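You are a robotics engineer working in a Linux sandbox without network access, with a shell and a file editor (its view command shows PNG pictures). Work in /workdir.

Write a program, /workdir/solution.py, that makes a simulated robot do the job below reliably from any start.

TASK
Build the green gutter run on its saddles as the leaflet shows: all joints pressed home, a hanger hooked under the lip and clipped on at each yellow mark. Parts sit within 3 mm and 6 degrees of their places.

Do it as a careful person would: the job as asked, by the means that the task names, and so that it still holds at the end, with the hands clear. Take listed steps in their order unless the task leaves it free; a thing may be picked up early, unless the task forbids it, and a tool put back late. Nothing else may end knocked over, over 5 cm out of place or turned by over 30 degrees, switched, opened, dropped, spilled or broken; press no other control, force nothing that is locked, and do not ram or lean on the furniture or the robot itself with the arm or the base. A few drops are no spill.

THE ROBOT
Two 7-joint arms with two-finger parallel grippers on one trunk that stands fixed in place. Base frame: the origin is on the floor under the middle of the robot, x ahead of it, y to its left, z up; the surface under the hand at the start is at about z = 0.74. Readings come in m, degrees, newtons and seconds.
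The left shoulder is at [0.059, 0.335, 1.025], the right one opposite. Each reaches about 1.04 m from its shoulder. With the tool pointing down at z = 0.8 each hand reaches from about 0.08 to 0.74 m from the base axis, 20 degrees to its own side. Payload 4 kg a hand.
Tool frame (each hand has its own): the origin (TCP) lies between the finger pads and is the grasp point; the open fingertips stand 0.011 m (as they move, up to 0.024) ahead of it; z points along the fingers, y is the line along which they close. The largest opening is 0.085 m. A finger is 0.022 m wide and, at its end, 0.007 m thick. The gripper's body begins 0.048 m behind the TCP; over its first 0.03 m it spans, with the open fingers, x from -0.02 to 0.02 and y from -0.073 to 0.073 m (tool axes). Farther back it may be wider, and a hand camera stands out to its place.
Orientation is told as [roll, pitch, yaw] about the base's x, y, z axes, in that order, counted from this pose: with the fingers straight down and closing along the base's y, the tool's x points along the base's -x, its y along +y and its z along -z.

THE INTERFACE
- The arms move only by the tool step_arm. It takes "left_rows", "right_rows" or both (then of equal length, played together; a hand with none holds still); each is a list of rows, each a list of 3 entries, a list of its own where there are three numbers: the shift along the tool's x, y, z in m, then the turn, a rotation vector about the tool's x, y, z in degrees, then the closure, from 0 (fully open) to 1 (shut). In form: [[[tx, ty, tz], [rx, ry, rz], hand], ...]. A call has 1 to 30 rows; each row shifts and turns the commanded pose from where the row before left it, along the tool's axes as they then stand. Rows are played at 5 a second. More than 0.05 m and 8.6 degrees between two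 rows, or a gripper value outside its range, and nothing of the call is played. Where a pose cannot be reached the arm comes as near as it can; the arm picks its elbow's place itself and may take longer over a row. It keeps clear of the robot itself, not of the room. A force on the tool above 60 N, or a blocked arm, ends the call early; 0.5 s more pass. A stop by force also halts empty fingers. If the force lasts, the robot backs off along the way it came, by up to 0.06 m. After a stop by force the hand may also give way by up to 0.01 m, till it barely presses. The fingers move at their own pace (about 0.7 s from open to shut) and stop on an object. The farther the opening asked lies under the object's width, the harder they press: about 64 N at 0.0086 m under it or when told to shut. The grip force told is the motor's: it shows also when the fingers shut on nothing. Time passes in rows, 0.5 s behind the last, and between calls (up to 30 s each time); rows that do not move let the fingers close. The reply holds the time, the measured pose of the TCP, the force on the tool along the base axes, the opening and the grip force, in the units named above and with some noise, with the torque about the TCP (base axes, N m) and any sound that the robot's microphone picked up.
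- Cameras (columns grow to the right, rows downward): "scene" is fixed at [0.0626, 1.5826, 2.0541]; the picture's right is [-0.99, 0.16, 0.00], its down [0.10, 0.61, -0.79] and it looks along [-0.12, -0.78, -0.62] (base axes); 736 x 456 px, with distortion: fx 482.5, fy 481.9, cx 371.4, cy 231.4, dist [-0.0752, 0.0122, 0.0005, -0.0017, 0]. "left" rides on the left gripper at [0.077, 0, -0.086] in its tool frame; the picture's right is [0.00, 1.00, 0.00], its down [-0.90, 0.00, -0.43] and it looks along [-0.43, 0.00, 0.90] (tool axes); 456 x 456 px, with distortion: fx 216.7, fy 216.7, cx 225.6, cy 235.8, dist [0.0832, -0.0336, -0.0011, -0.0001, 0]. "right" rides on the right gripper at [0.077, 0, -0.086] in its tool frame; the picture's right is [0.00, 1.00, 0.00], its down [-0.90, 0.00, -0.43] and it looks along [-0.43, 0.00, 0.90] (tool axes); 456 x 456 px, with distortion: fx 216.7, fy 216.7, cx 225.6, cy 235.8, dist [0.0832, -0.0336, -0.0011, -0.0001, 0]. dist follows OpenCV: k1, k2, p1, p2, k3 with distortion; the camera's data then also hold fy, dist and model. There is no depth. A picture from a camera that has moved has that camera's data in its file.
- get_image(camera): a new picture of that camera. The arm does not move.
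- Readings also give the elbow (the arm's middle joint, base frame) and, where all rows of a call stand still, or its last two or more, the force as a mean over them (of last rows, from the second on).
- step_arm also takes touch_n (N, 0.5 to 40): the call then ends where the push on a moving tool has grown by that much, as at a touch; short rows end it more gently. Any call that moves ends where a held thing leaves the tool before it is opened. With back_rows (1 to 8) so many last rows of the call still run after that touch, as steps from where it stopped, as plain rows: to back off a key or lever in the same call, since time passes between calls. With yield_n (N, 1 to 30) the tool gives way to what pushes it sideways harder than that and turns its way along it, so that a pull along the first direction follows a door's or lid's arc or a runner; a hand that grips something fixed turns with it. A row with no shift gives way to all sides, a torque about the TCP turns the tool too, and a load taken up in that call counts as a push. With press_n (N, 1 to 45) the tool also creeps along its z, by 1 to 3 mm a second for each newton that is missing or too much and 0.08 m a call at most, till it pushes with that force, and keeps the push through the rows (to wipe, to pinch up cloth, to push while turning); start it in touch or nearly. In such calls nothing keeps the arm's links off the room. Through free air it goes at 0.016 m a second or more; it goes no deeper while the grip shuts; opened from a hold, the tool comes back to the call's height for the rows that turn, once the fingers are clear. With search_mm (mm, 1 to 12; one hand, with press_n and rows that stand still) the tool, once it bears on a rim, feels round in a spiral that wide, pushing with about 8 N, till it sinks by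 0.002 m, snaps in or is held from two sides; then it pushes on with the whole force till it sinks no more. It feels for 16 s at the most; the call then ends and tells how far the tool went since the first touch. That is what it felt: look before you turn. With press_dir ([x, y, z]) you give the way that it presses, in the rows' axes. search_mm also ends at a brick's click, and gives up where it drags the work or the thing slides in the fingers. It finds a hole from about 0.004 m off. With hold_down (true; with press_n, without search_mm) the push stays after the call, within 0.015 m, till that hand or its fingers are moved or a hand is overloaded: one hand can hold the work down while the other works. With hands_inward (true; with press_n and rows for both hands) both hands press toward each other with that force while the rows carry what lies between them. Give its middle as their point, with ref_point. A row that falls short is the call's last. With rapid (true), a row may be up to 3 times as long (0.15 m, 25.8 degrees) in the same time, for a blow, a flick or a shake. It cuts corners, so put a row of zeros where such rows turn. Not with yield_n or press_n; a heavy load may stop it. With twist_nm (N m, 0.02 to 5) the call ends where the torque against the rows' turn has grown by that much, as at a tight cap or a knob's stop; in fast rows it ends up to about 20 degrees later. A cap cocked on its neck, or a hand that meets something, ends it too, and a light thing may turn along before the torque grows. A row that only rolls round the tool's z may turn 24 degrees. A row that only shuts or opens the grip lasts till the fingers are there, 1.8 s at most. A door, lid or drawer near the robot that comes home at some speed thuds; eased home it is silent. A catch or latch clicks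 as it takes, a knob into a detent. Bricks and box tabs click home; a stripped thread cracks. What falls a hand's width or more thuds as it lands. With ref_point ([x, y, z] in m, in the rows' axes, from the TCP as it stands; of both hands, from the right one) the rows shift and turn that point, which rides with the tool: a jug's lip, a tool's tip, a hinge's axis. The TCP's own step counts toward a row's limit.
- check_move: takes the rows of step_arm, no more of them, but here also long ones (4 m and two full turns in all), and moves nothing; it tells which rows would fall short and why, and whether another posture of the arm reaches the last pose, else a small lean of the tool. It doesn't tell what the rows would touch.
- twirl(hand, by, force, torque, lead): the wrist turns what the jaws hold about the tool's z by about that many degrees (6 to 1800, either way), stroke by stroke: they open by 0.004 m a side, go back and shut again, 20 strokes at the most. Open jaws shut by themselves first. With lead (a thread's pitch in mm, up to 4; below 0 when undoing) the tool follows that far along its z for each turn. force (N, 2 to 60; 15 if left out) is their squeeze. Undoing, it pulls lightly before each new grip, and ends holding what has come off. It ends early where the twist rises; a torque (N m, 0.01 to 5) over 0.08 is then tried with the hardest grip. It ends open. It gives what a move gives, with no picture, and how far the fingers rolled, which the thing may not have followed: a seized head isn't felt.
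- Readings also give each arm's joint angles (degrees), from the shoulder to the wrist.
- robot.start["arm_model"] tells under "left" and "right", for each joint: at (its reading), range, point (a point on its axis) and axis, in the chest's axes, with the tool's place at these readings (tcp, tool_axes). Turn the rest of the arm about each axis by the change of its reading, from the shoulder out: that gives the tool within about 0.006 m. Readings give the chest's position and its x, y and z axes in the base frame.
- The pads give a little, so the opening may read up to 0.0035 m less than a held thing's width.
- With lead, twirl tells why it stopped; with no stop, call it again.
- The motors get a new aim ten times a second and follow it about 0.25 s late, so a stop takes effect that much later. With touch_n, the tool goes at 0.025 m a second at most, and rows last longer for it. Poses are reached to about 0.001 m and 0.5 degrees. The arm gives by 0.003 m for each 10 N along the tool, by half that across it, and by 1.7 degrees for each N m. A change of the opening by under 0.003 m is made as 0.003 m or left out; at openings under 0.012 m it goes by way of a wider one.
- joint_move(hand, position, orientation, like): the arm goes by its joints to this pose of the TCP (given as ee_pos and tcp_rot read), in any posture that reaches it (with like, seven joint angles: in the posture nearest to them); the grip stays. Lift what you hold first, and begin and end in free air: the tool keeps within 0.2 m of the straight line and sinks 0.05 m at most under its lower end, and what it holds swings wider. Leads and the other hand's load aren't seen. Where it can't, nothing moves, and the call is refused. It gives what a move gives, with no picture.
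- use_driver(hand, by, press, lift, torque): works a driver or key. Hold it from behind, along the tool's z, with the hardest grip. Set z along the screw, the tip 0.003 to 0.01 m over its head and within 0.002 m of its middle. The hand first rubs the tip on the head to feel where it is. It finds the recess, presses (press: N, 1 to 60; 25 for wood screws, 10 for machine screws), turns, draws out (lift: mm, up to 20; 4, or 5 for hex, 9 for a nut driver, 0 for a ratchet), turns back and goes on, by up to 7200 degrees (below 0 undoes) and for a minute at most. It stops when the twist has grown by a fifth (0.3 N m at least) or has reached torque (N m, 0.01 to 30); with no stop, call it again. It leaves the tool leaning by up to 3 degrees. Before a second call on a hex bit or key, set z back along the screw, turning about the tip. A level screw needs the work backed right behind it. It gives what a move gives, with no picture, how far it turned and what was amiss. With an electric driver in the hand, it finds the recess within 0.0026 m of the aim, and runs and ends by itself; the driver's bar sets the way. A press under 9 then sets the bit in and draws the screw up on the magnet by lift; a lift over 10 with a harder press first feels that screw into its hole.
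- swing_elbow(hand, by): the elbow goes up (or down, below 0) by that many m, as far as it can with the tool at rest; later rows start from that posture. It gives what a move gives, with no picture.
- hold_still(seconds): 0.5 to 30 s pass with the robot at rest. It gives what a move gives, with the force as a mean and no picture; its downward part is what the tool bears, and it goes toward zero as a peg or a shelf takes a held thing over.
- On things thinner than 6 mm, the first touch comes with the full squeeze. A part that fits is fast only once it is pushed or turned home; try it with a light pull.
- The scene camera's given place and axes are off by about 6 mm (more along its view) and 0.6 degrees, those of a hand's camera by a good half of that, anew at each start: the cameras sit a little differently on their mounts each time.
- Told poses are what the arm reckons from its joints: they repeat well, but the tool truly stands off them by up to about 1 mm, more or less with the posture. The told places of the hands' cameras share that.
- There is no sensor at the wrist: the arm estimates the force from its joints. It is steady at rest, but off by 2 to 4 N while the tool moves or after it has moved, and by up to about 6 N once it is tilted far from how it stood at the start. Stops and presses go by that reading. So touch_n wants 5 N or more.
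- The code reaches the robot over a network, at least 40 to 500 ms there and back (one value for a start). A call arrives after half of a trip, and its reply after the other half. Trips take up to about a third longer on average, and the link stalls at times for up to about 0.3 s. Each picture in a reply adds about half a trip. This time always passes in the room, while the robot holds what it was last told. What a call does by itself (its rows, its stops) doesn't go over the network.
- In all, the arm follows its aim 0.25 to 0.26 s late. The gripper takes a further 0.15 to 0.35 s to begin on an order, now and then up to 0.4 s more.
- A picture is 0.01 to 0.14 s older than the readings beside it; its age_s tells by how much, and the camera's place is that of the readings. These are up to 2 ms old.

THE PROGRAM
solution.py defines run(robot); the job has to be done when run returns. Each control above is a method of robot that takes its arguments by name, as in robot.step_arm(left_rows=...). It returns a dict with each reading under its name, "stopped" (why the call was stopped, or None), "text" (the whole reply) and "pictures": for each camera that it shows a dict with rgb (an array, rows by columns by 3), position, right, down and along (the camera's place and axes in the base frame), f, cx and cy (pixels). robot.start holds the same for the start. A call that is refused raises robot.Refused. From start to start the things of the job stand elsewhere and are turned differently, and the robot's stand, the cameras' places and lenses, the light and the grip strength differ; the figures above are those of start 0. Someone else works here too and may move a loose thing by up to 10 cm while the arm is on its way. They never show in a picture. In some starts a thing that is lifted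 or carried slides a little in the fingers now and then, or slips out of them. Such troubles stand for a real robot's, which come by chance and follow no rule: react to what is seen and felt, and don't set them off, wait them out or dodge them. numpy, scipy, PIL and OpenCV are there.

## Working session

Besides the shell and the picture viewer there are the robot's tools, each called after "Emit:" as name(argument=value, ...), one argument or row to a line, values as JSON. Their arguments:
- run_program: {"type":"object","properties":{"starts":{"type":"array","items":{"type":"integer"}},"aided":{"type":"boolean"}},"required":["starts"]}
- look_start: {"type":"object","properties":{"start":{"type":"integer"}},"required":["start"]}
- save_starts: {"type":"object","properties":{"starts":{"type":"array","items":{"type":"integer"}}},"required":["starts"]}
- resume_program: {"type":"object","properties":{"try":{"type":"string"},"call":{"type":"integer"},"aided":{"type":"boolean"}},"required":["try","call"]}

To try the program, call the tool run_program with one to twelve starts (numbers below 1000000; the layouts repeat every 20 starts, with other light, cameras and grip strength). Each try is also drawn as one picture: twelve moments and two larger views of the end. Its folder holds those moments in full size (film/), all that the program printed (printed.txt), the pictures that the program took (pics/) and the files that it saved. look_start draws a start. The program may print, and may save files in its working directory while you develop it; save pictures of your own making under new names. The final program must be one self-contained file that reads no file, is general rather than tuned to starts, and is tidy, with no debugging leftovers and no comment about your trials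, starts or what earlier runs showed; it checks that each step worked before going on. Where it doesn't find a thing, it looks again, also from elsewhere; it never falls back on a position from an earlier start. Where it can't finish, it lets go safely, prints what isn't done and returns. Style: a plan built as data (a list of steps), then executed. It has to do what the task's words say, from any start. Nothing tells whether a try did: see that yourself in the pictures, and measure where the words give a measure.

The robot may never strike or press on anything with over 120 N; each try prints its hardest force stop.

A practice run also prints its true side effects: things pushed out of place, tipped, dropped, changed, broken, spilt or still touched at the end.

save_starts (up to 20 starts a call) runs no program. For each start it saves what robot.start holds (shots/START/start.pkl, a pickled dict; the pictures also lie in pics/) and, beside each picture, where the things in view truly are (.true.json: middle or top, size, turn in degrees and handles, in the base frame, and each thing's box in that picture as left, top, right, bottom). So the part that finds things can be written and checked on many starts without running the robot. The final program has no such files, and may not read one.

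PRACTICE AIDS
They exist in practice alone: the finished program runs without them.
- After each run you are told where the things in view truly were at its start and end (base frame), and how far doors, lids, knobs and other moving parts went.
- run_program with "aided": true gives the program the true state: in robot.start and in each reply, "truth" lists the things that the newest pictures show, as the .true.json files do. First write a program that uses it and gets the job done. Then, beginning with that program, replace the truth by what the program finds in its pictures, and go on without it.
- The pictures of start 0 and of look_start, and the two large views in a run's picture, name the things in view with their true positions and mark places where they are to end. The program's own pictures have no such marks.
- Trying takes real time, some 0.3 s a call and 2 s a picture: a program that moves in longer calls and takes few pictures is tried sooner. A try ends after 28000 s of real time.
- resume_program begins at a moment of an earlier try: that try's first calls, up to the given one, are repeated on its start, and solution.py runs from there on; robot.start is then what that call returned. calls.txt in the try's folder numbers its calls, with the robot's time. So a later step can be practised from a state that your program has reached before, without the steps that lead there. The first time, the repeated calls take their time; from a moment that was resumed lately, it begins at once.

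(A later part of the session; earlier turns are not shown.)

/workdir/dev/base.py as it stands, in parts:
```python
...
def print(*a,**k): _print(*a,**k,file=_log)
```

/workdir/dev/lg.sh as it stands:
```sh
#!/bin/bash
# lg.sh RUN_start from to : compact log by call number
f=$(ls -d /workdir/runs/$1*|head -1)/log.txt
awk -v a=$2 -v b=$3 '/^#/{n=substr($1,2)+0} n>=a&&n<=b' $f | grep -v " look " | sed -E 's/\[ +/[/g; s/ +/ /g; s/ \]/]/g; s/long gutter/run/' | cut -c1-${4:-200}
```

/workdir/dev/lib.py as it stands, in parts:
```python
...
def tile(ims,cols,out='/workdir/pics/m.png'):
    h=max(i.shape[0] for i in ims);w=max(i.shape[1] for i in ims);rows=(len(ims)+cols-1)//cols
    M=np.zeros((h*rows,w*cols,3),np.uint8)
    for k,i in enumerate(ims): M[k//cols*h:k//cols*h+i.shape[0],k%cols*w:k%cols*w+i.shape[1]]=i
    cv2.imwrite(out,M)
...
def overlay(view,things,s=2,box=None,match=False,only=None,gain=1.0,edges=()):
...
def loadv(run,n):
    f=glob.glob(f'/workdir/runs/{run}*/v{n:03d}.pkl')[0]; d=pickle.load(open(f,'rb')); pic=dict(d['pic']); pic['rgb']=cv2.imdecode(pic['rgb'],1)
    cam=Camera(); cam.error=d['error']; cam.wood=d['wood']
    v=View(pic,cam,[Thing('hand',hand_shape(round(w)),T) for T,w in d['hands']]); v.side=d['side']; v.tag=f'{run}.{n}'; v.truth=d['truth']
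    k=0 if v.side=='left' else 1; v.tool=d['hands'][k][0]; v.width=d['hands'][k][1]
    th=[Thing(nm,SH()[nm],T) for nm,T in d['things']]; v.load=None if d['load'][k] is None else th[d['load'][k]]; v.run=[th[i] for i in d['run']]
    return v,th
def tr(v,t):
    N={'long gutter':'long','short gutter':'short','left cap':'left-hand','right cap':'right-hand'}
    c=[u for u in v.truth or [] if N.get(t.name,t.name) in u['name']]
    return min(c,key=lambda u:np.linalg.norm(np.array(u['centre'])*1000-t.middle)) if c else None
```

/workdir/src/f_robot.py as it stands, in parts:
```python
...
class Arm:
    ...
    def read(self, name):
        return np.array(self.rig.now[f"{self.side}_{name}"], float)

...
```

```bash
cd /workdir; grep -n -E "^(===|!!!)" runs/053_start4/log.txt | tail -12| cut -c1-150; dev/lg.sh 053_start4 318 345 220; grep -n -E "^(===|!!!)" runs/053_start5/log.txt | cut -c1-150
```

```text
483:=== set the run in its place on the saddles (state 337)
496:!!! hold Trouble the left hand does not reach its place
497:!!! centre_run Trouble the left hand does not reach its place
512:=== set the run in its place on the saddles (state 353)
525:!!! hold Trouble the left hand does not reach its place
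526:!!! centre_run Trouble the left hand does not reach its place
541:=== set the run in its place on the saddles (state 369)
554:!!! hold Trouble the left hand does not reach its place
555:!!! centre_run Trouble the left hand does not reach its place
570:=== set the run in its place on the saddles (state 385)
583:!!! hold Trouble the left hand does not reach its place
584:!!! centre_run Trouble the left hand does not reach its place
#318 [586] L[17.9 161.7 78.3][0.6 0.2 180.7] F[-1 2 1] w14.7 d0.5 
#319 [587] L[17.7 161.3 139.2][0.6 0.2 180.7] F[0 0 1] w14.7 d0.9 R[19. -352.7 139.1][-0.1 -10.1 180.1] F[-1 0 0] w14.7 d0.7 
=== set the run in its place on the saddles (state 319)
--- centre_run [] real 791
--- inspect [] real 791
#320 [590] L[-115.6 152.5 167.6][-0. -24.8 180.2] F[-1 -1 1] w14.7 d0.7 R[-114.5 -197.9 167.7][-0.1 -25.3 180.1] F[0 0 0] w14.7 d0.3 
#323 [593] L[-32.9 62.1 200.2][0. 0.2 179.8] F[-1 2 2] w14.7 d0.8 R[-33. -338.7 200.5][-0. -0.1 179.8] F[1 0 0] w14.7 d1.2 
 fit 0.99 n853 board [-68.6 -99.1 -19.6] [0. 0. 0.1] moved[1.2 -0.7 0.] 
 fit 0.59 n1083 run [4.2 -0.3 44.6] [0. 0. 0.1] moved[1.4 -1.6 -0.] err[1.2 0.7 -0.4] y-90.0 t0
--- hold ['left'] real 798
#326 [597] L[-33.1 62.3 200.3][-0.1 0.2 179.8] F[-1 2 2] w85.1 d0.7 
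#327 [599] L[-12.3 64.4 199.9][-0.1 -0. 198.7] F[-2 0 0] w85.1 d115.6 left hand out of reach, approached as far as the arm can: row 3 (row 3
!!! hold Trouble the left hand does not reach its place
!!! centre_run Trouble the left hand does not reach its place
--- recover [] real 801
#328 [601] L[-12.3 64.4 200.2][-0.2 -0.1 198.7] F[-2 0 0] w85.1 d0.3 
#329 [602] R[-32.3 -337.8 200.6][-0.1 -0.2 179.8] F[2 -1 0] w14.7 d0.1 
#330 [603] L[-12.3 64.4 200.1][-0.2 0. 198.7] F[-2 0 0] w85.1 d0.1 R[-32.3 -337.8 200.5][-0.1 -0.2 179.8] F[2 -1 0] w14.7 d0.1 
#331 [605] R[-32.3 -337.9 200.1][-0.1 -0.2 179.8] F[1 -2 2] w85.1 d0.4 
--- centre_run [8] real 805
--- inspect [] real 805
#332 [608] L[-114.3 151.9 169.4][0.1 -24.9 179.9] F[-1 1 2] w85.1 d1.7 R[-113.7 -198.4 167.1][-0.1 -25.1 180.1] F[1 -1 -1] w85.1 d1.0 
#335 [611] L[-32.6 60.8 201.5][0. 0. 179.8] F[-1 1 0] w85.1 d1.1 R[-31.5 -339.7 200.3][0.1 -0.1 179.9] F[1 0 0] w85.1 d1.1 
 fit 0.98 n903 board [-68.6 -99. -19.6] [0. 0. 0.1] moved[-0. 0.1 0.] 
 fit 0.61 n1080 run [4.2 -0.5 44.6] [0. 0. 0.1] moved[1.3 -0.2 -0.] err[1.2 0.5 -0.4] y-90.0 t0
=== set the run in its place on the saddles (state 337)
--- centre_run [] real 812
--- inspect [] real 812
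#338 [615] L[-114.8 151.4 168.8][0.1 -24.9 179.7] F[0 0 1] w85.1 d1.4 R[-113.7 -198.8 167.6][-0.2 -25. 180.1] F[0 -3 1] w85.1 d0.5 
#341 [619] L[-32.3 60.8 201.6][0.2 -0.1 180.] F[-1 0 0] w85.1 d1.0 R[-31.6 -339.7 200.2][-0. -0.2 179.9] F[2 0 2] w85.1 d1.3 
 fit 0.99 n905 board [-68.5 -99.1 -19.6] [0. 0. 0.1] moved[0.1 -0.1 0.] 
 fit 0.62 n1086 run [4.2 -0.4 44.6] [0. 0. 0.1] moved[1.3 0. -0.] err[1.2 0.6 -0.4] y-90.0 t0
--- hold ['left'] real 820
#344 [622] L[-13.1 63.7 200.8][0.1 -0.1 198.4] F[-2 0 1] w85.1 d116.8 left hand out of reach, approached as far as the arm can: row 3 (row 3
!!! hold Trouble the left hand does not reach its place
!!! centre_run Trouble the left hand does not reach its place
--- recover [] real 822
#345 [623] L[-13.2 63.5 201.1][0. -0.1 198.3] F[-2 0 1] w85.1 d0.4 
1:=== find the board and the parts (state 0)
41:=== press the joiner onto the long gutter (state 23)
81:!!! put_joiner Trouble the joiner does not snap
106:=== press the joiner onto the long gutter (state 72)
158:=== press the short gutter into the joiner (state 111)
193:!!! put_short Trouble the short gutter catches on the way in
218:=== press the short gutter into the joiner (state 152)
266:!!! put_short Trouble the right hand does not reach its place
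281:=== press the short gutter into the joiner (state 195)
307:=== find the yellow marks (state 216)
313:=== hook and clip on hanger 1 (state 218)
359:=== hook and clip on hanger 2 (state 249)
412:=== hook and clip on hanger 3 (state 285)
473:=== press the outlet into its hole (state 326)
524:=== set the strainer into the outlet (state 362)
566:=== press on the left cap (state 389)
601:=== press on the right cap (state 417)
675:!!! put_cap Trouble the right cap does not snap
685:!!! set_down Trouble the right hand does not reach its place
686:!!! put_down Trouble the right hand does not reach its place
687:!!! recover Trouble the right hand does not reach its place
695:!!! set_down Trouble the right hand does not reach its place
696:!!! put_down Trouble the right hand does not reach its place
697:!!! recover Trouble the right hand does not reach its place
737:=== press on the right cap (state 522)
823:=== set the run in its place on the saddles (state 584)
```

```bash
cd /workdir; sed -n 20,30p runs/053_start4/calls.txt | cut -c1-200; grep -n "^327\|^ *327" runs/053_start4/calls.txt | cut -c1-300; ls runs/053_start4 | grep -v "^[vs][0-9]"; dev/lg.sh 053_start5 24 60 200 | grep -v "w85.*d[01]\.[0-9] $"
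```

```text
20 50.9 s get_image
21 55.3 s step_arm
22 55.5 s get_image
23 56.0 s get_image
24 87.6 s step_arm
25 87.9 s get_image
26 89.9 s step_arm
27 91.0 s step_arm
28 92.2 s step_arm
29 94.9 s step_arm
30 96.4 s step_arm
327:327 599.4 s step_arm
calls.txt
film
film.png
log.txt
pics
printed.txt
solution.py
 fit 0.56 n157 joiner [-164.4 -256. 11.5] [0.1 -0.1 0.3] moved[-0.9 0.1 -0.] err[-1.4 0. 0.5] y0.0 t90
#26 [85] R[-230.3 -270.7 105.6][0.1 -0.3 270.] F[-1 1 1] w18.1 d0.3 
#27 [86] R[-229.2 -269.7 102.9][-0. 0.2 270.5] F[1 1 1] w18.1 d0.7 
#28 [87] R[-230.1 -271. 102.9][0.1 -0.3 270.] F[-1 1 -1] w18.1 d1.0 
#29 [89] R[-229.9 -269.7 61.1][0.1 -0.3 270.] F[1 -1 -1] w18.1 d0.3 
#30 [91] R[-229.9 -269.7 61.3][0.1 -0.3 270.] F[0 -1 -1] w1.9 d0.4 
 fit 0.88 n136 run [0.9 -0.3 43.5] [-0. -0. -0.1] moved[0.5 -0. 0.] err[-0.1 -0.3 -1.5] y-90.0 t0
#36 [102] R[-65.4 -213.4 90.9][0.1 -0.2 270.] F[0 0 -2] w1.9 d1.0 
 follow 0.98 [0.2 -0. -0.] joiner [0.2 -200. 41.] [0.1 -0.2 -0.] err[0.2 -0. -0.] y0.0 t90
 fit 0.57 n88 run [0.2 0.4 43.5] [-0. -0. 0.] moved[-0.7 0.7 0.] err[-0.8 0.4 -1.5] y-90.0 t0
#38 [103] R[-65.8 -212. 91.4][0.1 -0.2 270.] F[0 1 -1] w1.9 d0.3 
#40 [108] R[-66. -173.6 91.6][-0.3 0.1 269.8] F[0 -2 0] w1.9 d0.6 
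--- squeeze ['joiner', 0.53] real 150
#44 [115] L[7.8 132.5 -6.7][-0.1 0. 89.7] F[0 8 2] w85.1 d7.2 R[-65.1 -215.3 91.2][-0.6 0.3 269.4] F[0 -8 1] w1.9 d3.2 
#45 [116] L[7.7 131.3 -6.7][-0.3 0. 89.6] F[1 11 3] w85.1 d10.0 R[-65.1 -216.2 91.1][-0.6 0.4 269.6] F[-1 -9 1] w1.9 d4.6 
#46 [118] L[8.8 130. -6.8][-0.3 -0.1 89.5] F[2 15 2] w85.1 d12.8 R[-64.8 -216.6 91.2][-0.6 0.4 269.6] F[-1 -11 2] w1.9 d6.8 
#47 [119] L[8.7 129.2 -6.9][-0.4 -0.1 89.4] F[2 19 2] w85.1 d16.0 R[-64.2 -217. 91.4][-0.7 0.4 269.6] F[-2 -14 2] w1.9 d8.8 
#48 [120] L[8.8 128.8 -6.9][-0.6 -0.1 89.3] F[0 24 2] w85.1 d19.6 R[-63.9 -217.2 91.1][-0.8 0.4 269.6] F[0 -16 2] w1.9 d9.9 
#49 [122] L[8.8 128.7 -7.][-0.8 -0.1 89.2] F[1 27 3] w85.1 d23.4 R[-63.8 -217.1 91.1][-1. 0.4 269.6] F[0 -17 3] w1.9 d11.0 
#50 [123] L[8.8 128.5 -7.][-1. -0.1 89.2] F[0 32 3] w85.1 d27.2 R[-63.7 -217. 91.][-1.3 0.5 269.6] F[-2 -20 3] w1.9 d12.5 
#51 [125] L[8.8 128.3 -7.1][-1.1 -0.1 89.1] F[0 37 3] w85.1 d31.0 R[-63.7 -217.1 91.1][-1.3 0.5 269.6] F[-2 -21 3] w1.9 d13.5 
#52 [126] L[8.9 128.2 -7.][-1.1 -0.1 89.1] F[0 40 4] w85.1 d34.9 R[-63.6 -217. 90.9][-1.7 0.5 269.5] F[-3 -24 4] w1.9 d15.6 
#53 [128] L[9. 128.3 -7.][-1. -0.1 89.2] F[-3 42 4] w85.1 d39.0 R[-63.5 -217. 90.8][-1.8 0.6 269.5] F[-4 -26 4] w1.9 d16.6 
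#54 [129] L[9.3 128. -7.1][-1.7 -0.2 89.1] F[0 2 0] w85.1 d42.7 R[-63.5 -217. 90.9][-1.8 0.6 269.6] F[0 0 0] w1.9 d17.1 stopped in row 4 (left hand): the arm was blocked (hand on something outside); t
!!! put_joiner Trouble the joiner does not snap
--- recover [] real 189
#58 [142] R[-64.9 -212.4 91.1][-0.1 -0. 270.] F[-1 -1 0] w1.9 d1.0 
--- put_down ['right'] real 208
--- set_down ['right'] real 208
#60 [146] R[-230.7 -268.3 83.8][-0.1 0.1 270.] F[0 -2 1] w1.9 d0.5 
```

```bash
cd /workdir; dev/lg.sh 053_start5 111 137 200; echo ....; dev/lg.sh 053_start5 176 186 250
```

```text
#111 [237] L[10.5 192.1 138.][-0. -0.2 89.3] F[-2 -1 0] w85.1 d1.1 R[-67.2 -170.9 137.7][2.9 -0.1 269.3] F[-1 -2 0] w18.1 d0.9 
=== press the short gutter into the joiner (state 111)
--- put_short ['short gutter'] real 320
--- take [] real 320
#112 [238] R[-67.2 -170.9 137.7][2.9 -0.1 269.3] F[-1 -2 0] w85.1 d0.0 
#113 [241] R[-99.8 -430.3 79.8][-0.1 0.7 269.8] F[0 0 1] w85.1 d1.2 
 fit 0.92 n143 short gutter [-162.3 -430. 9.1] [-0. 0.6 0.2] moved[0.3 -0.2 -0.1] err[0.7 -0. 0.1] y0.0 t90
#115 [243] R[-99.7 -430.4 80.1][-0.1 0.7 269.8] F[0 0 1] w18.1 d0.3 
#116 [244] R[-100. -430. 75.9][-0.1 0.7 270.3] F[1 1 0] w18.1 d0.4 
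#117 [246] R[-100. -429.7 33.5][-0.1 0.7 270.3] F[0 -1 1] w18.1 d0.3 
#118 [248] R[-99.9 -429.6 33.5][-0. 0.5 270.3] F[0 0 1] w2.2 d0.4 
#120 [250] L[10.4 192.1 118.2][0. 0.3 89.3] F[-1 0 1] w85.1 d0.7 
 fit 0.89 n137 run [2.3 3.6 43.5] [-0. -0. -0.8] moved[0.9 -0.2 0.] err[0.3 -0.4 -1.5] y-91.0 t0
#122 [252] L[12.3 192. 23.5][0.1 -0.2 89.3] F[-1 0 0] w85.1 d0.4 
#123 [254] L[12.7 192.2 -6.][0.1 -0.2 89.3] F[-1 0 0] w85.1 d0.7 
#124 [259] R[61.3 -291.6 75.8][0. 0.4 269.2] F[2 1 9] w2.2 d5.9 
 follow 0.91 [-1.6 -0.1 -0.] short gutter [-0.6 -291.1 52.8] [-0.1 0.4 -0.8] err[1.4 0.9 0.8] y-1.0 t90
 fit 0.59 n52 run [1.8 4.4 43.5] [-0. -0. -0.8] moved[-0.5 0.8 0.] err[-0.2 0.4 -1.5] y-91.0 t0
#126 [260] R[61.4 -291.2 75.3][0. 0.2 269.4] F[7 -1 16] w3.0 d7.2 
#127 [262] R[62.4 -291.2 73.4][0. 0.1 269.3] F[10 1 22] w3.7 d5.8 
 follow 0.87 [8. 0.2 0.5] short gutter [0.6 -290.3 42.1] [0.4 0.1 -0.7] err[1.6 0.7 -9.9] y0.0 t90
 fit 0.17 n45 run [1.8 4.6 43.5] [-0. -0. -0.8] moved[0. 0.2 0.] err[-0.2 0.6 -1.5] y-91.0 t0
#129 [263] R[60.7 -291.3 75.7][-0.2 -0.4 269.] F[12 1 21] w3.0 d1.4 
#130 [264] R[60.3 -291. 76.2][-0.2 -0.6 269.2] F[16 2 20] w3.0 d0.9 
 follow 0.90 [3.9 0. -0.] short gutter [-1.1 -290.1 40.3] [0.2 -0.6 -0.8] err[1.9 0.9 -12.7] y-1.0 t90
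 fit 0.61 n54 run [1.6 4.4 43.5] [-0. -0. -0.8] moved[-0.2 0.1 0.] err[-0.4 0.4 -1.5] y-91.0 t0
#132 [265] R[60. -291. 76.6][-0.3 -0.5 269.] F[15 0 16] w2.2 d3.7 
#133 [266] R[59.6 -291.2 77.4][-0.4 -0.5 269.2] F[16 3 10] w2.2 d2.9 
#134 [268] L[11.5 184.5 -6.5][0.1 -0.2 89.3] F[0 0 1] w85.1 d0.6 
#135 [271] R[61.4 -262.5 72.1][-1.2 -1. 269.4] F[-1 -9 -3] w2.2 d10.3 
!!! put_short Trouble the short gutter catches on the way in
--- recover [] real 370
#136 [275] L[12.4 192.1 118.4][0.1 -0.2 89.3] F[0 -2 0] w85.1 d0.5 
#137 [278] R[61.6 -288.4 71.3][0.4 -0.9 269.6] F[1 3 -3] w2.2 d5.5 
....
#176 [349] R[61. -291.8 70.1][0.3 -0.6 269.2] F[0 -3 0] w3.0 d3.1 
#177 [350] R[60.6 -291.7 70.4][0.3 -0.8 269.1] F[2 -5 1] w3.0 d2.9 
 follow 0.84 [0.5 -0.8 0.2] short gutter [-0.8 -291.9 45.2] [0.2 -0.8 -0.9] err[1.2 0.1 0.2] y0.0 t90
 fit 0.56 n44 run [0.8 4.3 43.5] [-0. -0. -0.9] moved[-0.2 0. 0.] err[-0.2 0.3 -1.5] y-91.0 t0
#179 [351] R[59.5 -291.6 69.9][0.1 -0.3 268.9] F[8 -5 0] w3.0 d2.1 
#180 [352] R[58.2 -291.6 69.3][0.1 0.1 268.9] F[4 -7 -1] w3.0 d1.3 
#181 [354] L[12.4 183.6 -6.3][0.2 -0.2 89.3] F[-2 0 0] w85.1 d1.6 
#182 [357] R[58.2 -259. 69.3][0.1 0.4 268.8] F[-3 -6 3] w3.0 d4.8 
#183 [358] R[57.6 -259.4 69.3][0.1 0.2 268.6] F[-20 3 -8] w18.1 d5.3 
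#184 [360] R[47.9 -250.3 127.6][0.7 2.8 268.9] F[-21 3 -9] w18.1 d17.9 
#185 [362] R[47.9 -250.6 126.7][0.7 2.8 268.9] F[-22 4 -9] w85.1 d18.4 
#186 [364] R[-8. -373. 108.1][0.4 2.6 269.3] F[-21 3 -10] w85.1 d17.5 
!!! put_short Trouble the right hand does not reach its place
--- recover [] real 484
```

```bash
cd /workdir; dev/lg.sh 053_start5 417 500 220
```

```text
#417 [706] L[13.7 160.1 138.2][0.1 -10.5 180.1] F[1 -2 0] w14.8 d0.9 R[3. -376.1 138.7][0.9 0. 90.1] F[0 1 0] w85.1 d1.3 
=== press on the right cap (state 417)
--- put_cap ['right cap'] real 927
--- take [] real 927
#418 [711] R[-46.5 -516.4 97.9][30.1 0.4 180.1] F[0 0 0] w85.1 d0.4 
 fit 0.66 n88 right cap [-3.1 -463.7 9.7] [-0.8 -0.2 0.4] moved[-4.9 1.5 0.] err[-0.1 2.3 -2.3] y0.0 t90
#420 [712] R[-50.9 -514.6 97.6][30.1 0.3 180.] F[1 1 -1] w85.1 d0.8 
 fit 0.65 n89 right cap [-2.9 -464. 9.8] [-0.8 -0.2 0.5] moved[0.2 -0.3 0.] err[0.1 2. -2.2] y0.0 t90
#422 [715] R[4.1 -468. 89.1][-0.9 -10. 180.6] F[0 0 0] w85.1 d1.2 
#423 [716] R[4.4 -468.1 89.1][-0.9 -10.1 180.6] F[0 2 -1] w20.4 d0.3 
#424 [717] R[4.6 -469.4 84.7][-0.8 -10.5 180.5] F[-1 1 -1] w20.4 d0.8 
#425 [718] R[4.6 -469. 85.2][-0.4 -10. 180.6] F[1 1 -1] w20.4 d0.2 
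#426 [721] R[11.5 -469.2 43.4][-0.4 -10. 180.6] F[0 1 -1] w20.4 d0.8 
#427 [722] R[11.3 -470.5 43.4][-0.8 -10. 180.2] F[0 -2 0] w2.2 d1.4 
--- hold ['left'] real 942
#428 [724] L[13.7 160.1 138.1][0.1 -10.5 180.1] F[1 -2 0] w85.1 d0.1 
#429 [726] L[15.4 163.3 121.5][0.2 -0.1 179.1] F[1 -1 0] w85.1 d0.8 
 fit 0.17 n187 run [-0.5 -1.7 43.5] [-0. 0. -0.6] moved[-0.1 -3.2 0.] err[-0.5 -1.7 -1.5] y-91.0 t0
#431 [728] L[15.4 163.2 121.8][0.2 -0.1 179.1] F[1 -1 0] w19.6 d0.3 
#432 [729] L[15.5 162.2 124.4][0.1 0.2 179.4] F[1 -1 -1] w19.6 d0.4 
#433 [732] L[15.3 161.9 77.3][-0.1 -0.1 179.4] F[0 -2 -1] w19.6 d0.9 
#434 [733] L[15.3 162. 76.8][-0.1 0. 179.5] F[1 -2 -1] w2.2 d0.6 
#435 [735] R[9.4 -375.3 75.2][0.1 -10. 179.4] F[1 0 2] w3.0 d2.1 
 fit 0.16 n73 run [-0.3 0.1 43.5] [-0. 0. -0.6] moved[0.1 -1.3 -0.] err[-0.3 -0.9 -1.5] y-91.0 t0
#437 [736] R[9.7 -376.5 74.9][0.1 -9.9 179.2] F[-1 0 4] w2.2 d2.0 
#438 [738] R[9.3 -375.7 74.9][-0.2 -10. 179.2] F[1 0 6] w2.2 d1.8 
#439 [740] R[9.9 -354.1 75.][-0.8 -9.7 179.5] F[0 -2 2] w4.1 d2.0 
#440 [741] R[9.5 -353.5 75.6][-0.6 -9.7 179.5] F[0 -3 -4] w3.7 d2.7 
--- squeeze ['right cap'] real 989
#441 [742] L[15.5 162.4 76.8][0.1 -0. 179.5] F[-1 3 0] w2.2 d2.0 R[9.4 -352.3 75.4][-0.3 -9.7 179.5] F[0 -3 -4] w3.0 d3.2 
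#442 [744] L[15.5 162.4 76.8][0.2 -0. 179.6] F[0 8 0] w2.2 d6.0 R[9.4 -352. 75.2][-0.5 -9.7 179.3] F[0 -9 -2] w2.2 d6.2 
#443 [745] L[15.5 162.3 76.8][0.4 -0. 179.7] F[-1 11 0] w2.2 d9.2 R[9.6 -351.8 75.1][-0.8 -9.7 179.2] F[-1 -12 -2] w2.2 d9.1 
#444 [747] L[15.5 162.2 76.8][0.5 -0. 179.8] F[-2 15 1] w2.2 d12.9 R[9.6 -351.9 75.1][-0.5 -9.7 179.3] F[-2 -16 -3] w3.0 d12.8 
#445 [748] L[15.5 162.1 76.8][0.7 -0. 179.9] F[-1 19 1] w3.0 d16.3 R[9.8 -351.9 75.1][-0.5 -9.7 179.2] F[-3 -20 -3] w3.0 d16.2 
#446 [750] L[15.5 162. 76.9][0.8 0. 180.1] F[-2 23 1] w3.0 d20.1 R[9.9 -352. 74.9][-0.5 -9.7 179.] F[-3 -25 -1] w3.0 d20.2 
#447 [751] L[15.5 161.9 76.9][0.9 0. 180.1] F[-2 27 1] w3.0 d23.4 R[10.1 -351.9 74.9][-0.8 -9.7 179.] F[-3 -29 -1] w3.0 d23.4 
#448 [752] L[15.5 161.8 76.9][1.1 0. 180.2] F[-3 32 2] w3.0 d26.8 R[10.3 -352. 74.8][-0.3 -9.8 179.2] F[-3 -31 0] w2.2 d27.0 
#449 [754] L[15.5 161.7 77.][1.2 0. 180.3] F[-2 35 2] w3.0 d30.5 R[10.7 -351.8 74.9][-0.8 -9.8 179.] F[-5 -36 0] w2.2 d30.6 
#450 [755] L[15.6 161.6 77.][1.4 0.1 180.2] F[-5 37 3] w3.3 d34.3 R[11. -351.8 74.9][-0.8 -9.8 179.2] F[-3 -39 0] w2.2 d34.5 
#451 [757] L[15.4 161.8 76.8][1. -0. 179.9] F[1 3 0] w3.0 d38.5 R[10.5 -352.3 74.8][-0.8 -9.7 179.2] F[0 0 -6] w2.2 d39.0 stopped in row 4 (left hand): the arm was blocked; the commanded pose is now the measured 
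#452 [758] L[15.5 162. 76.9][0.9 -0. 179.9] F[0 3 0] w3.0 d0.2 R[11.3 -352.1 74.8][-0.8 -9.8 179.3] F[0 -1 -7] w2.2 d0.8 
#453 [760] R[10.6 -352.2 82.][-0.3 -9.8 179.4] F[-1 1 -9] w2.2 d1.3 
--- squeeze ['right cap'] real 1039
#454 [761] L[15.5 161.9 76.9][1. 0. 180.] F[-1 7 0] w3.0 d2.6 R[10.6 -352.2 82.][-0.1 -9.8 179.3] F[-1 -3 -8] w2.2 d2.4 
#455 [762] L[15.5 161.8 76.9][1.1 0. 180.] F[-2 9 0] w3.0 d5.2 R[10.6 -352.2 82.][-0.3 -9.8 179.3] F[-1 -5 -8] w2.2 d4.9 
#456 [764] L[15.5 161.7 77.][1.3 0. 180.2] F[-1 14 0] w3.0 d9.1 R[11. -352.1 81.9][-0.7 -9.7 179.1] F[-3 -10 -8] w2.2 d8.8 
#457 [765] L[15.5 161.7 76.9][1.4 0. 180.3] F[-2 18 2] w3.3 d12.8 R[11.1 -352.1 81.9][-0.5 -9.8 179.3] F[-3 -14 -6] w2.2 d12.4 
#458 [767] L[15.5 161.8 76.9][1.5 0. 180.4] F[-2 23 2] w3.3 d16.6 R[11.1 -351.9 82.][-0.8 -9.8 179.1] F[-3 -18 -6] w2.2 d15.9 
#459 [768] L[15.4 161.6 76.9][1.6 0. 180.5] F[-3 26 3] w3.3 d19.7 R[12. -351.9 81.7][-0.3 -9.8 179.3] F[-3 -20 -6] w2.2 d19.3 
#460 [770] L[15.5 161.6 77.][1.7 0.1 180.6] F[-4 31 3] w3.3 d23.7 R[12.1 -351.8 81.6][-0.6 -9.8 179.2] F[-3 -24 -5] w3.0 d23.2 
#461 [771] L[15.5 161.5 77.][1.8 0.1 180.7] F[-3 35 3] w3.3 d27.6 R[12.2 -351.7 81.6][-0.8 -9.8 179.] F[-5 -29 -5] w3.0 d27.0 
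#462 [772] L[15.5 161.4 77.][2. 0.1 180.8] F[-5 39 3] w3.7 d30.7 R[12.3 -351.8 81.4][-0.5 -9.8 179.2] F[-4 -34 -4] w3.0 d30.4 
#463 [774] L[15.5 161.4 77.][2.3 0.1 180.7] F[-5 40 4] w3.7 d33.9 R[12.3 -351.7 81.3][-0.9 -9.9 179.] F[-4 -37 -4] w3.0 d33.4 
#464 [775] L[15.8 161.2 77.1][2.7 0.1 180.6] F[-8 41 4] w3.7 d37.7 R[12.4 -351.7 81.2][-0.5 -9.8 179.2] F[-3 -40 -3] w2.2 d37.4 
#465 [777] L[15.7 161. 77.2][1.8 0. 180.1] F[-1 4 0] w3.3 d41.5 R[12.2 -352.5 81.2][-0.8 -9.8 179.4] F[-2 -1 -6] w2.2 d42.2 stopped in row 4 (left hand): the arm was blocked; the commanded pose is now the measured 
#466 [778] L[15.7 161.2 77.1][1.7 0. 180.1] F[0 3 0] w3.3 d0.2 R[12.2 -352.4 81.2][-0.8 -9.8 179.3] F[-2 -2 -6] w2.2 d0.1 
#467 [780] R[10. -352.3 85.5][-0.3 -9.8 179.4] F[0 0 -9] w2.2 d0.9 
--- squeeze ['right cap'] real 1097
#468 [781] L[15.8 161.6 77.1][1.8 0. 180.2] F[-1 6 0] w3.3 d2.6 R[10. -352.3 85.9][-0.1 -9.8 179.2] F[0 -4 -8] w2.2 d1.8 
#469 [782] L[15.8 161.6 77.][1.8 0.1 180.2] F[-2 10 2] w3.3 d5.5 R[10.2 -352.3 85.9][-0.3 -9.7 179.2] F[-2 -7 -8] w2.2 d4.6 
#470 [784] L[15.8 161.5 77.][2. 0. 180.3] F[-1 13 1] w3.3 d8.7 R[10.5 -352.2 85.8][-0.5 -9.7 179.2] F[-2 -10 -7] w2.2 d7.8 
#471 [785] L[15.8 161.6 77.1][2.2 0. 180.4] F[-2 17 2] w3.7 d12.6 R[10.5 -352. 85.7][-0.6 -9.8 179.3] F[-2 -13 -7] w2.2 d11.4 
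#472 [786] L[15.8 161.6 77.1][2.4 0.1 180.6] F[-4 22 2] w3.7 d16.6 R[10.6 -351.9 85.7][-0.6 -9.8 179.2] F[-3 -18 -7] w2.2 d15.3 
#473 [788] L[15.8 161.7 77.1][2.6 0.1 180.7] F[-3 26 2] w4.1 d20.1 R[10.7 -351.7 85.7][-0.5 -9.8 179.1] F[-4 -21 -7] w3.0 d18.5 
#474 [789] L[16. 161.7 77.1][2.8 0.1 180.8] F[-4 29 3] w4.1 d23.7 R[10.9 -351.6 85.7][-0.5 -9.7 179.2] F[-5 -25 -7] w3.0 d22.0 
#475 [791] L[15.9 161.6 77.1][3. 0.2 181.] F[-3 34 2] w4.1 d27.6 R[10.9 -351.5 85.6][-1. -9.7 179.] F[-6 -30 -5] w3.0 d25.9 
#476 [792] L[16. 161.5 77.1][3.2 0.2 181.1] F[-4 38 3] w4.1 d31.1 R[11.2 -351.3 85.3][-0.6 -9.7 179.3] F[-6 -36 -4] w2.2 d29.3 
#477 [793] L[16.1 161.5 77.2][3.5 0.2 181.1] F[-5 40 3] w4.4 d33.9 R[11.3 -351.3 85.3][-0.6 -9.7 179.2] F[-6 -38 -4] w3.0 d32.1 
#478 [795] L[16.2 161.4 77.1][4. 0.3 181.] F[-7 41 4] w4.8 d37.8 R[11.4 -351.3 85.3][-0.5 -9.7 179.3] F[-3 -41 -5] w2.2 d36.1 
#479 [797] L[16. 161.5 77.5][2.8 0. 180.3] F[-1 3 0] w4.1 d41.9 R[11.5 -352. 85.7][-0.6 -9.8 179.5] F[0 0 -6] w2.2 d40.8 stopped in row 4 (left hand): the arm was blocked; the commanded pose is now the measured 
#480 [798] L[15.9 161.5 77.3][2.8 -0.1 180.3] F[-1 3 0] w4.1 d0.2 R[11.4 -351.9 85.6][-0.7 -9.7 179.4] F[0 -1 -6] w2.2 d0.2 
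!!! put_cap Trouble the right cap does not snap
--- recover [] real 1145
#481 [799] L[16.7 161.9 77.1][4.6 0.2 180.9] F[0 1 0] w18.1 d0.9 
#482 [802] L[16.1 161.5 121.5][2.1 0.2 179.7] F[0 1 2] w18.1 d1.9 
#483 [806] R[9.2 -375. 74.4][-0.1 -9.7 179.2] F[-2 2 -7] w2.2 d0.9 
#484 [807] L[15.8 161.5 137.6][2.1 0.2 179.7] F[-1 1 0] w18.1 d0.3 R[8.9 -375.1 137.5][-0. -9.7 179.2] F[-1 2 -6] w2.2 d0.4 
#485 [808] L[15.7 161.6 137.5][2.1 0.2 179.7] F[-1 1 1] w84.7 d0.2 
--- put_down ['right'] real 1164
--- set_down ['right'] real 1164
#486 [811] R[11.7 -471.1 92.7][-0.5 -11.1 179.4] F[-11 2 34] w2.2 d25.5 
!!! set_down Trouble the right hand does not reach its place
!!! put_down Trouble the right hand does not reach its place
!!! recover Trouble the right hand does not reach its place
--- recover [] real 1167
#487 [813] L[14.3 161.7 138.2][2. 0.1 179.7] F[-1 1 2] w84.7 d0.5 
#488 [814] R[12.9 -470.7 92.7][-0.3 -11.4 179.4] F[-11 2 32] w2.2 d0.5 
#489 [816] L[15.3 161.9 138.2][2.1 0.2 179.7] F[-1 2 2] w84.7 d1.0 R[12. -472.6 112.5][-0.1 -10.1 179.3] F[-1 2 -8] w2.2 d25.3 
--- put_down ['right'] real 1176
--- set_down ['right'] real 1176
#490 [818] R[13.2 -472.3 92.][-0.2 -11.3 180.] F[-9 2 29] w2.2 d24.9 
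!!! set_down Trouble the right hand does not reach its place
!!! put_down Trouble the right hand does not reach its place
!!! recover Trouble the right hand does not reach its place
--- recover [] real 1179
#491 [819] L[13.8 162.6 138.][1.7 -0.2 179.7] F[0 1 0] w84.7 d0.3 
#492 [820] R[14.1 -471.4 92.][-0.3 -11.5 180.] F[-8 2 28] w2.2 d0.5 
#493 [822] L[13.6 163. 138.4][1.8 -0.2 179.7] F[0 1 1] w84.7 d0.6 R[12.9 -473.7 113.][-0. -10.1 179.8] F[-1 1 -5] w2.2 d24.8 
--- put_down ['right'] real 1187
--- set_down ['right'] real 1187
#494 [824] R[10.2 -472.3 71.6][-0.2 -9.4 179.3] F[0 1 1] w2.2 d4.4 
#495 [825] R[10.3 -472.5 71.5][-0.1 -9.7 179.7] F[-6 1 10] w2.2 d4.2 
#496 [826] R[10.5 -473.2 71.1][-0.2 -10.4 179.7] F[-8 3 16] w2.2 d3.8 
#497 [827] R[10.5 -473.4 71.5][0. -10.2 179.6] F[-2 1 -3] w2.2 d30.2 stopped in row 1 (right hand): the force on the tool changed by as much as was asked; the 
#498 [828] R[11. -472.4 71.4][-0.3 -10.5 179.6] F[-3 -1 2] w2.2 d4.3 
#499 [829] R[10.8 -472.3 71.2][-0.1 -10.5 179.5] F[-3 -3 8] w2.2 d4.0 
#500 [830] R[10.6 -472.4 71.3][-0.2 -10.1 179.4] F[0 0 -4] w2.2 d30.0 stopped in row 1 (right hand): the force on the tool changed by as much as was asked; the 
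```

```bash
cd /workdir; cat > /tmp/v.py <<'E'
exec(open('/workdir/dev/lib.py').read())
ims=[]
for n in (421,430,436):
    v,th=loadv('053_start5',n); ims.append(overlay(v,th,1.3,only=['right cap','short gutter']))
    c=[t for t in th if t.name=='right cap'][0]
    print(n,c.middle,tr(v,c),[ (u['name'],u['centre'],u.get('yaw')) for u in v.truth if 'board' in u['name'] or 'short' in u['name']])
tile(ims,3)
E
python3 /tmp/v.py; dev/lg.sh 053_start5 86 111 170 | grep -A30 squeeze
```

```text
421 [ 616.9  -313.66  797.74] {'name': 'green right-hand end cap', 'centre': [0.617, -0.316, 0.8], 'size': [0.137, 0.095, 0.015], 'yaw': 0.0, 'tilt': 90, 'foot_top_z': [0.752, 0.847]} [('short green gutter', [0.617, -0.107, 0.833], -1.0), ('gutter kit board', [0.546, 0.05, 0.768], -90.0)]
430 [ 617.15 -315.    797.87] {'name': 'green right-hand end cap', 'centre': [0.617, -0.315, 0.8], 'size': [0.137, 0.095, 0.015], 'yaw': 0.0, 'tilt': 89, 'foot_top_z': [0.752, 0.847]} [('short green gutter', [0.617, -0.107, 0.833], -1.0), ('gutter kit board', [0.546, 0.05, 0.768], -90.0)]
436 [ 615.33 -219.05  829.67] {'name': 'green right-hand end cap', 'centre': [0.616, -0.221, 0.8], 'size': [0.137, 0.095, 0.015], 'yaw': -1.0, 'tilt': 88, 'foot_top_z': [0.752, 0.847]} [('short green gutter', [0.617, -0.107, 0.833], -1.0), ('gutter kit board', [0.546, 0.05, 0.768], -90.0)]
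--- squeeze ['joiner', 0.53] real 290
#102 [222] L[10.2 132.8 -5.4][-0.2 -0.2 89.1] F[-1 2 0] w85.1 d1.1 R[-66.7 -216.3 95.9][2.8 -0. 269.] F[0 -1 0] w1.9 d0.4 
#103 [223] L[10. 132.8 -5.9][-0.3 -0.2 89.1] F[0 7 -1] w85.1 d4.7 R[-66.5 -216. 96.2][2.6 -0. 268.9] F[-1 -5 0] w1.9 d2.6 
#104 [225] L[10.2 132.6 -6.2][-0.4 -0.2 89.1] F[0 10 -1] w85.1 d8.5 R[-66.3 -216. 96.3][2.6 0.1 268.9] F[-2 -7 1] w1.9 d3.8 
#105 [226] L[10.4 131.4 -6.2][-0.5 -0.2 89.] F[0 14 0] w85.1 d11.3 R[-66.2 -216.4 96.1][2.6 0.1 268.9] F[-2 -10 2] w1.9 d5.7 
#106 [228] L[10.7 130.9 -6.3][-0.6 -0.2 89.] F[0 19 0] w85.1 d14.8 R[-66.2 -216.9 96.][2.6 0.1 268.9] F[-2 -12 2] w1.9 d7.3 
#107 [229] L[10.5 129.5 -6.1][-0.7 -0.3 89.] F[0 22 0] w85.1 d17.4 R[-65.8 -218.2 96.5][2.4 0.1 269.1] F[-2 -15 4] w1.9 d9.3 heard: snap
#108 [231] L[10.4 129.5 -5.2][-0.8 -0.3 88.9] F[-1 1 0] w85.1 d0.9 R[-66. -218.2 96.5][2.5 -0. 269.3] F[-2 -2 0] w1.9 d0.2 
#109 [234] L[10. 191.8 -5.6][-0. -0.1 89.3] F[-1 -2 0] w85.1 d1.2 R[-66.7 -171.2 96.1][2.4 -0.1 269.3] F[3 -2 -1] w1.9 d0.8 
#110 [235] R[-67.2 -171. 96.1][2.9 -0. 269.3] F[0 -1 0] w18.1 d0.9 
#111 [237] L[10.5 192.1 138.][-0. -0.2 89.3] F[-2 -1 0] w85.1 d1.1 R[-67.2 -170.9 137.7][2.9 -0.1 269.3] F[-1 -2 0] w18.1 d0.9 
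=== press the short gutter into the joiner (state 111)
--- put_short ['short gutter'] real 320
--- take [] real 320
```

View /workdir/pics/m.png

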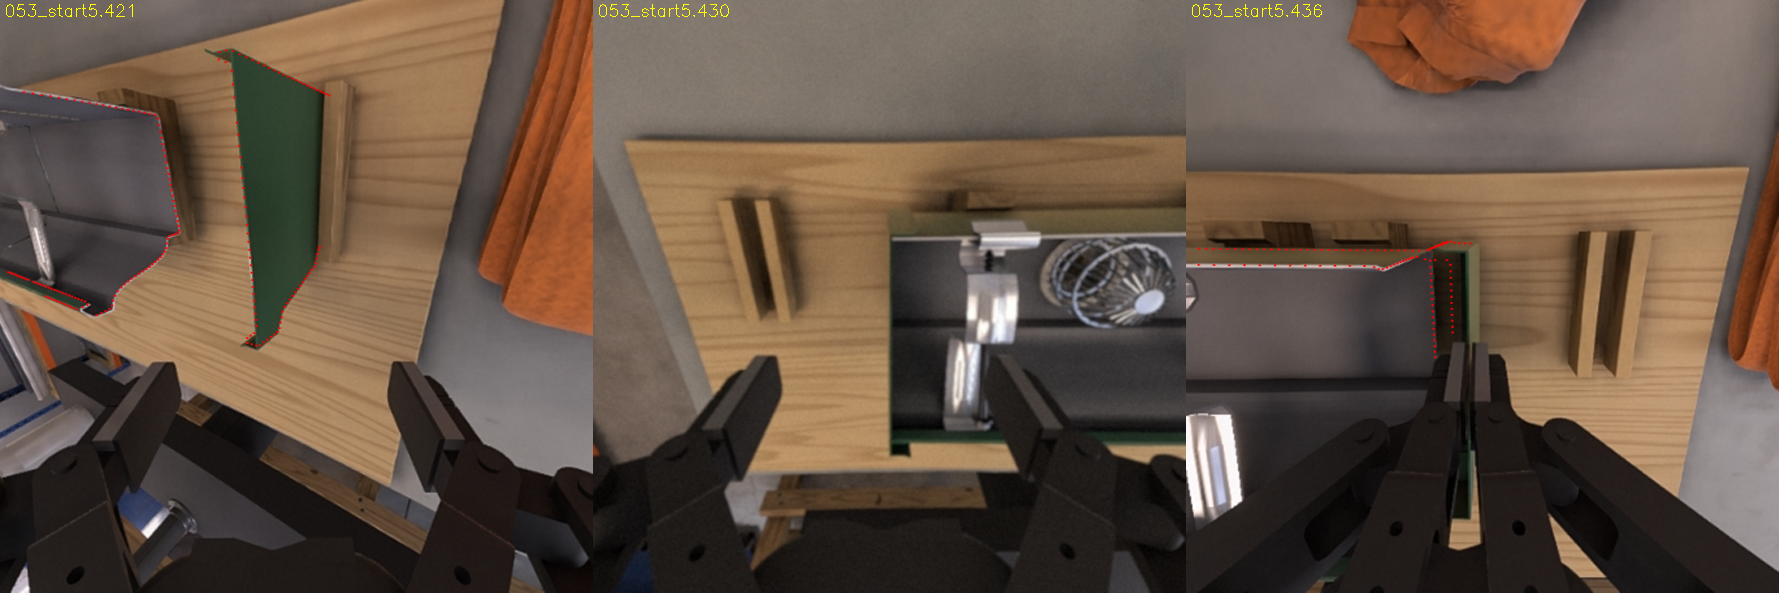

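```bash
cd /workdir; for f in runs/05[0-3]*/log.txt; do echo $f; awk '/^===/{s=$0} /heard: snap/{print "   ",substr(s,5,28), $0}' $f | sed -E 's/\[ +/[/g; s/ +/ /g; s/\[[^F]*\]\[[^F]*\] F/F/g' | cut -c1-140; done
cat > /tmp/j.py <<'E'
def run(robot):
    for s in ('left','right'):
        print(s,robot.start[s+'_joint angles'],robot.start[s+'_elbow'])
    try: print([j['range'] for j in robot.start['arm_model']['left']['joints']])
    except Exception as e: print(e, robot.start.get('arm_model'))
E
cp /tmp/j.py solution.py
```

```text
runs/050_start21/log.txt
runs/051_start22/log.txt
 press the joiner onto the lo #51 FF[-3 -23 3] w1.9 d20.5 heard: snap
 press the short gutter into #91 FF[3 -33 0] w85.1 d27.5 heard: snap
 press the outlet into its ho #274 F[-9 3 22] w42.2 d17.2 heard: snap
 press on the left cap (state #325 FF[-1 -19 1] w85.1 d15.0 heard: snap
 press on the right cap (stat #356 FF[-4 -23 -4] w2.9 d21.2 heard: snap
runs/051_start24/log.txt
 press the joiner onto the lo #48 FF[-4 -18 3] w2.0 d11.0 heard: snap
 press the short gutter into #88 FF[-1 -34 0] w84.8 d27.5 heard: snap
 press the outlet into its ho #216 F[-7 2 19] w42.4 d13.2 heard: snap
 press on the left cap (state #270 FF[-2 -28 4] w85.2 d22.8 heard: snap
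 press on the right cap (stat #300 FF[-2 -16 -3] w2.4 d12.6 heard: snap
runs/052_start24/log.txt
runs/053_start3/log.txt
 press the joiner onto the lo #148 FF[-6 -20 2] w1.9 d14.7 heard: snap
 press the short gutter into #187 FF[-3 -29 3] w84.8 d24.1 heard: snap
 press the outlet into its ho #322 F[-9 5 28] w43.5 d20.8 heard: snap
 press on the left cap (state #377 FF[-4 -19 0] w85.3 d15.3 heard: snap
 press on the right cap (stat #408 FF[-2 -16 -3] w2.4 d12.2 heard: snap
runs/053_start4/log.txt
 press the joiner onto the lo #53 FF[-3 -25 6] w1.9 d18.8 heard: snap
 press the short gutter into #93 FF[-3 -36 2] w85.1 d27.2 heard: snap
 press the outlet into its ho #235 F[-6 2 26] w44.8 d16.8 heard: snap
 press on the left cap (state #284 FF[-3 -12 -4] w85.1 d9.3 heard: snap
 press on the right cap (stat #314 FF[1 -23 -4] w2.4 d18.5 heard: snap
runs/053_start5/log.txt
 press the joiner onto the lo #107 FF[-2 -15 4] w1.9 d9.3 heard: snap
 press the short gutter into #213 FF[-4 -27 2] w85.5 d20.4 heard: snap
 press the outlet into its ho #360 F[-9 1 25] w42.9 d16.4 heard: snap
 press on the left cap (state #412 FF[-4 -17 1] w85.1 d11.6 heard: snap
 press on the right cap (stat #579 FF[-1 -19 -3] w3.0 d16.0 heard: snap
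runs/053_start6/log.txt
 press the joiner onto the lo #53 FF[-1 -21 3] w2.0 d12.8 heard: snap
 press the short gutter into #123 FF[1 -25 -1] w85.2 d19.5 heard: snap
 press the outlet into its ho #286 F[-12 4 40] w44.0 d24.3 heard: snap
 press on the left cap (state #337 FF[-1 -21 -1] w85.2 d13.9 heard: snap
 press on the right cap (stat #368 FF[2 -15 -3] w2.4 d9.8 heard: snap
```

Emit:
resume_program(
  try="053_start4",
  call=327,
)

```text
start 4: the program ran to its end; ended at 600 s after 0 calls; force stops 0; side effects: none; picture: runs/054_start4/film.png
truly, at the start (base frame, m): long green gutter middle [0.621, 0.1, 0.833], turned -90.0 degrees; hidden hanger middle [0.457, 0.09, 0.773], turned -90.0 degrees; hidden hanger middle [0.457, 0.015, 0.773], turned -90.0 degrees; hidden hanger middle [0.457, -0.06, 0.773], turned -90.0 degrees; wire leaf strainer middle [0.628, 0.438, 0.789], turned 115.0 degrees; green slip joiner middle [0.457, -0.156, 0.799], turned 0.0 degrees; short green gutter middle [0.457, -0.33, 0.797], turned 0.0 degrees; green left-hand end cap middle [0.622, 0.367, 0.8], turned -180.0 degrees; green right-hand end cap middle [0.622, -0.365, 0.8], turned 0.0 degrees; drop outlet middle [0.481, 0.173, 0.768], turned 11.0 degrees; gutter kit board middle [0.55, 0.0, 0.768], turned -90.0 degrees
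truly, at the end (base frame, m): long green gutter middle [0.623, 0.099, 0.833], turned -90.0 degrees; hidden hanger middle [0.626, -0.166, 0.87], turned -90.0 degrees; hidden hanger middle [0.626, 0.025, 0.871], turned -90.0 degrees; hidden hanger middle [0.626, 0.214, 0.871], turned -90.0 degrees; wire leaf strainer middle [0.644, 0.12, 0.81], turned 154.0 degrees; green slip joiner middle [0.623, -0.062, 0.831], turned 0.0 degrees; short green gutter middle [0.623, -0.158, 0.833], turned 0.0 degrees; green left-hand end cap middle [0.623, 0.254, 0.831], turned -180.0 degrees; green right-hand end cap middle [0.623, -0.249, 0.831], turned 0.0 degrees; drop outlet middle [0.645, 0.119, 0.777], turned 9.0 degrees; clip middle [0.69, -0.166, 0.871], turned to -1.8 degrees (shut -6.0, open 25.0); gutter kit board middle [0.55, 0.0, 0.768], turned -90.0 degrees; orange crew t-shirt middle [0.883, -0.303, 0.784], its own corners (two of the hem, then the upper outer ends) [[0.977, -0.295, 0.743], [0.873, -0.322, 0.742], [0.964, -0.174, 0.752], [0.952, -0.362, 0.741]], the middle of its top edge [0.773, -0.271, 0.744], 12% lying open; gutter leaflet middle [0.949, 0.145, 0.873], turned -107.0 degrees
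truly, parts that move: clip turns from -6 (shut) to 25 (open) degrees: -1.8 at the start, -1.8 to -1.8 on the way, -1.8 at the end
left [45.8, 70.6, 111.5, 63.2, 99.0, -117.3, -175.4] [0.3478, 0.054, 1.1589]
right [-12.8, 40.2, -45.0, 70.2, 27.8, 80.0, -29.9] [0.3201, -0.3959, 1.3491]
'joints' {'left': {'at': [-33.91, 23.75, -79.9, 83.55, 23.5, 91.86, 135.78], 'range': [[-175.0, 175.0], [-126.0, 126.0], [-175.0, 175.0], [2.0, 145.0], [-175.0, 175.0], [-117.0, 117.0], [-175.0, 175.0]], 'point': [[0.06, 0.33, -0.1284], [0.057, 0.3345, 0.0], [0.1238, 0.387, 0.1926], [0.1899, 0.4301, 0.3877], [0.3349, 0.2806, 0.397], [0.4106, 0.2066, 0.4005], [0.4108, 0.2067, 0.233]], 'axis': [[0.0, 0.0, -1.0], [-0.5579, 0.8299, 0.0], [0.3342, 0.2247, 0.9153], [0.6501, 0.6483, -0.3965], [0.7157, -0.6977, 0.0327], [0.698, 0.7161, 0.0023], [0.0017, 0.0016, -1.0]], 'slides': [False, False, False, False, False, False, False], 'tcp': [0.411, 0.2069, 0.091], 'tool_axes': [[-1.0, 0.0009, -0.0017], [0.0009, 1.0, 0.0016], [0.0017, 0.0016, -1.0]]}, 'right': {'at': [-25.6, 22.14, -67.45, 88.43, 20.6, 83.11, 137.23], 'range': [[-175.0, 175.0], [-126.0, 126.0], [-175.0, 175.0], [2.0, 145.0], [-175.0, 175.0], [-117.0, 117.0], [-175.0, 175.0]], 'point': [[0.06, -0.33, -0.1284], [0.0577, -0.3348, 0.0], [0.1264, -0.3749, 0.1949], [0.1941, -0.4046, 0.392], [0.342, -0.2594, 0.3694], [0.4191, -0.1878, 0.3568], [0.4192, -0.1877, 0.1893]], 'axis': [[0.0, 0.0, 1.0], [0.4321, 0.9018, 0.0], [-0.3399, 0.1628, -0.9263], [-0.6058, 0.7155, 0.348], [-0.7285, -0.6747, 0.119], [-0.6796, 0.7336, -0.0013], [-0.0015, 0.0004, 1.0]], 'slides': [False, False, False, False, False, False, False], 'tcp': [0.4194, -0.1878, 0.0473], 'tool_axes': [[-1.0, -0.0008, -0.0015], [-0.0008, 1.0, -0.0004], [0.0015, -0.0004, -1.0]]}}
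```

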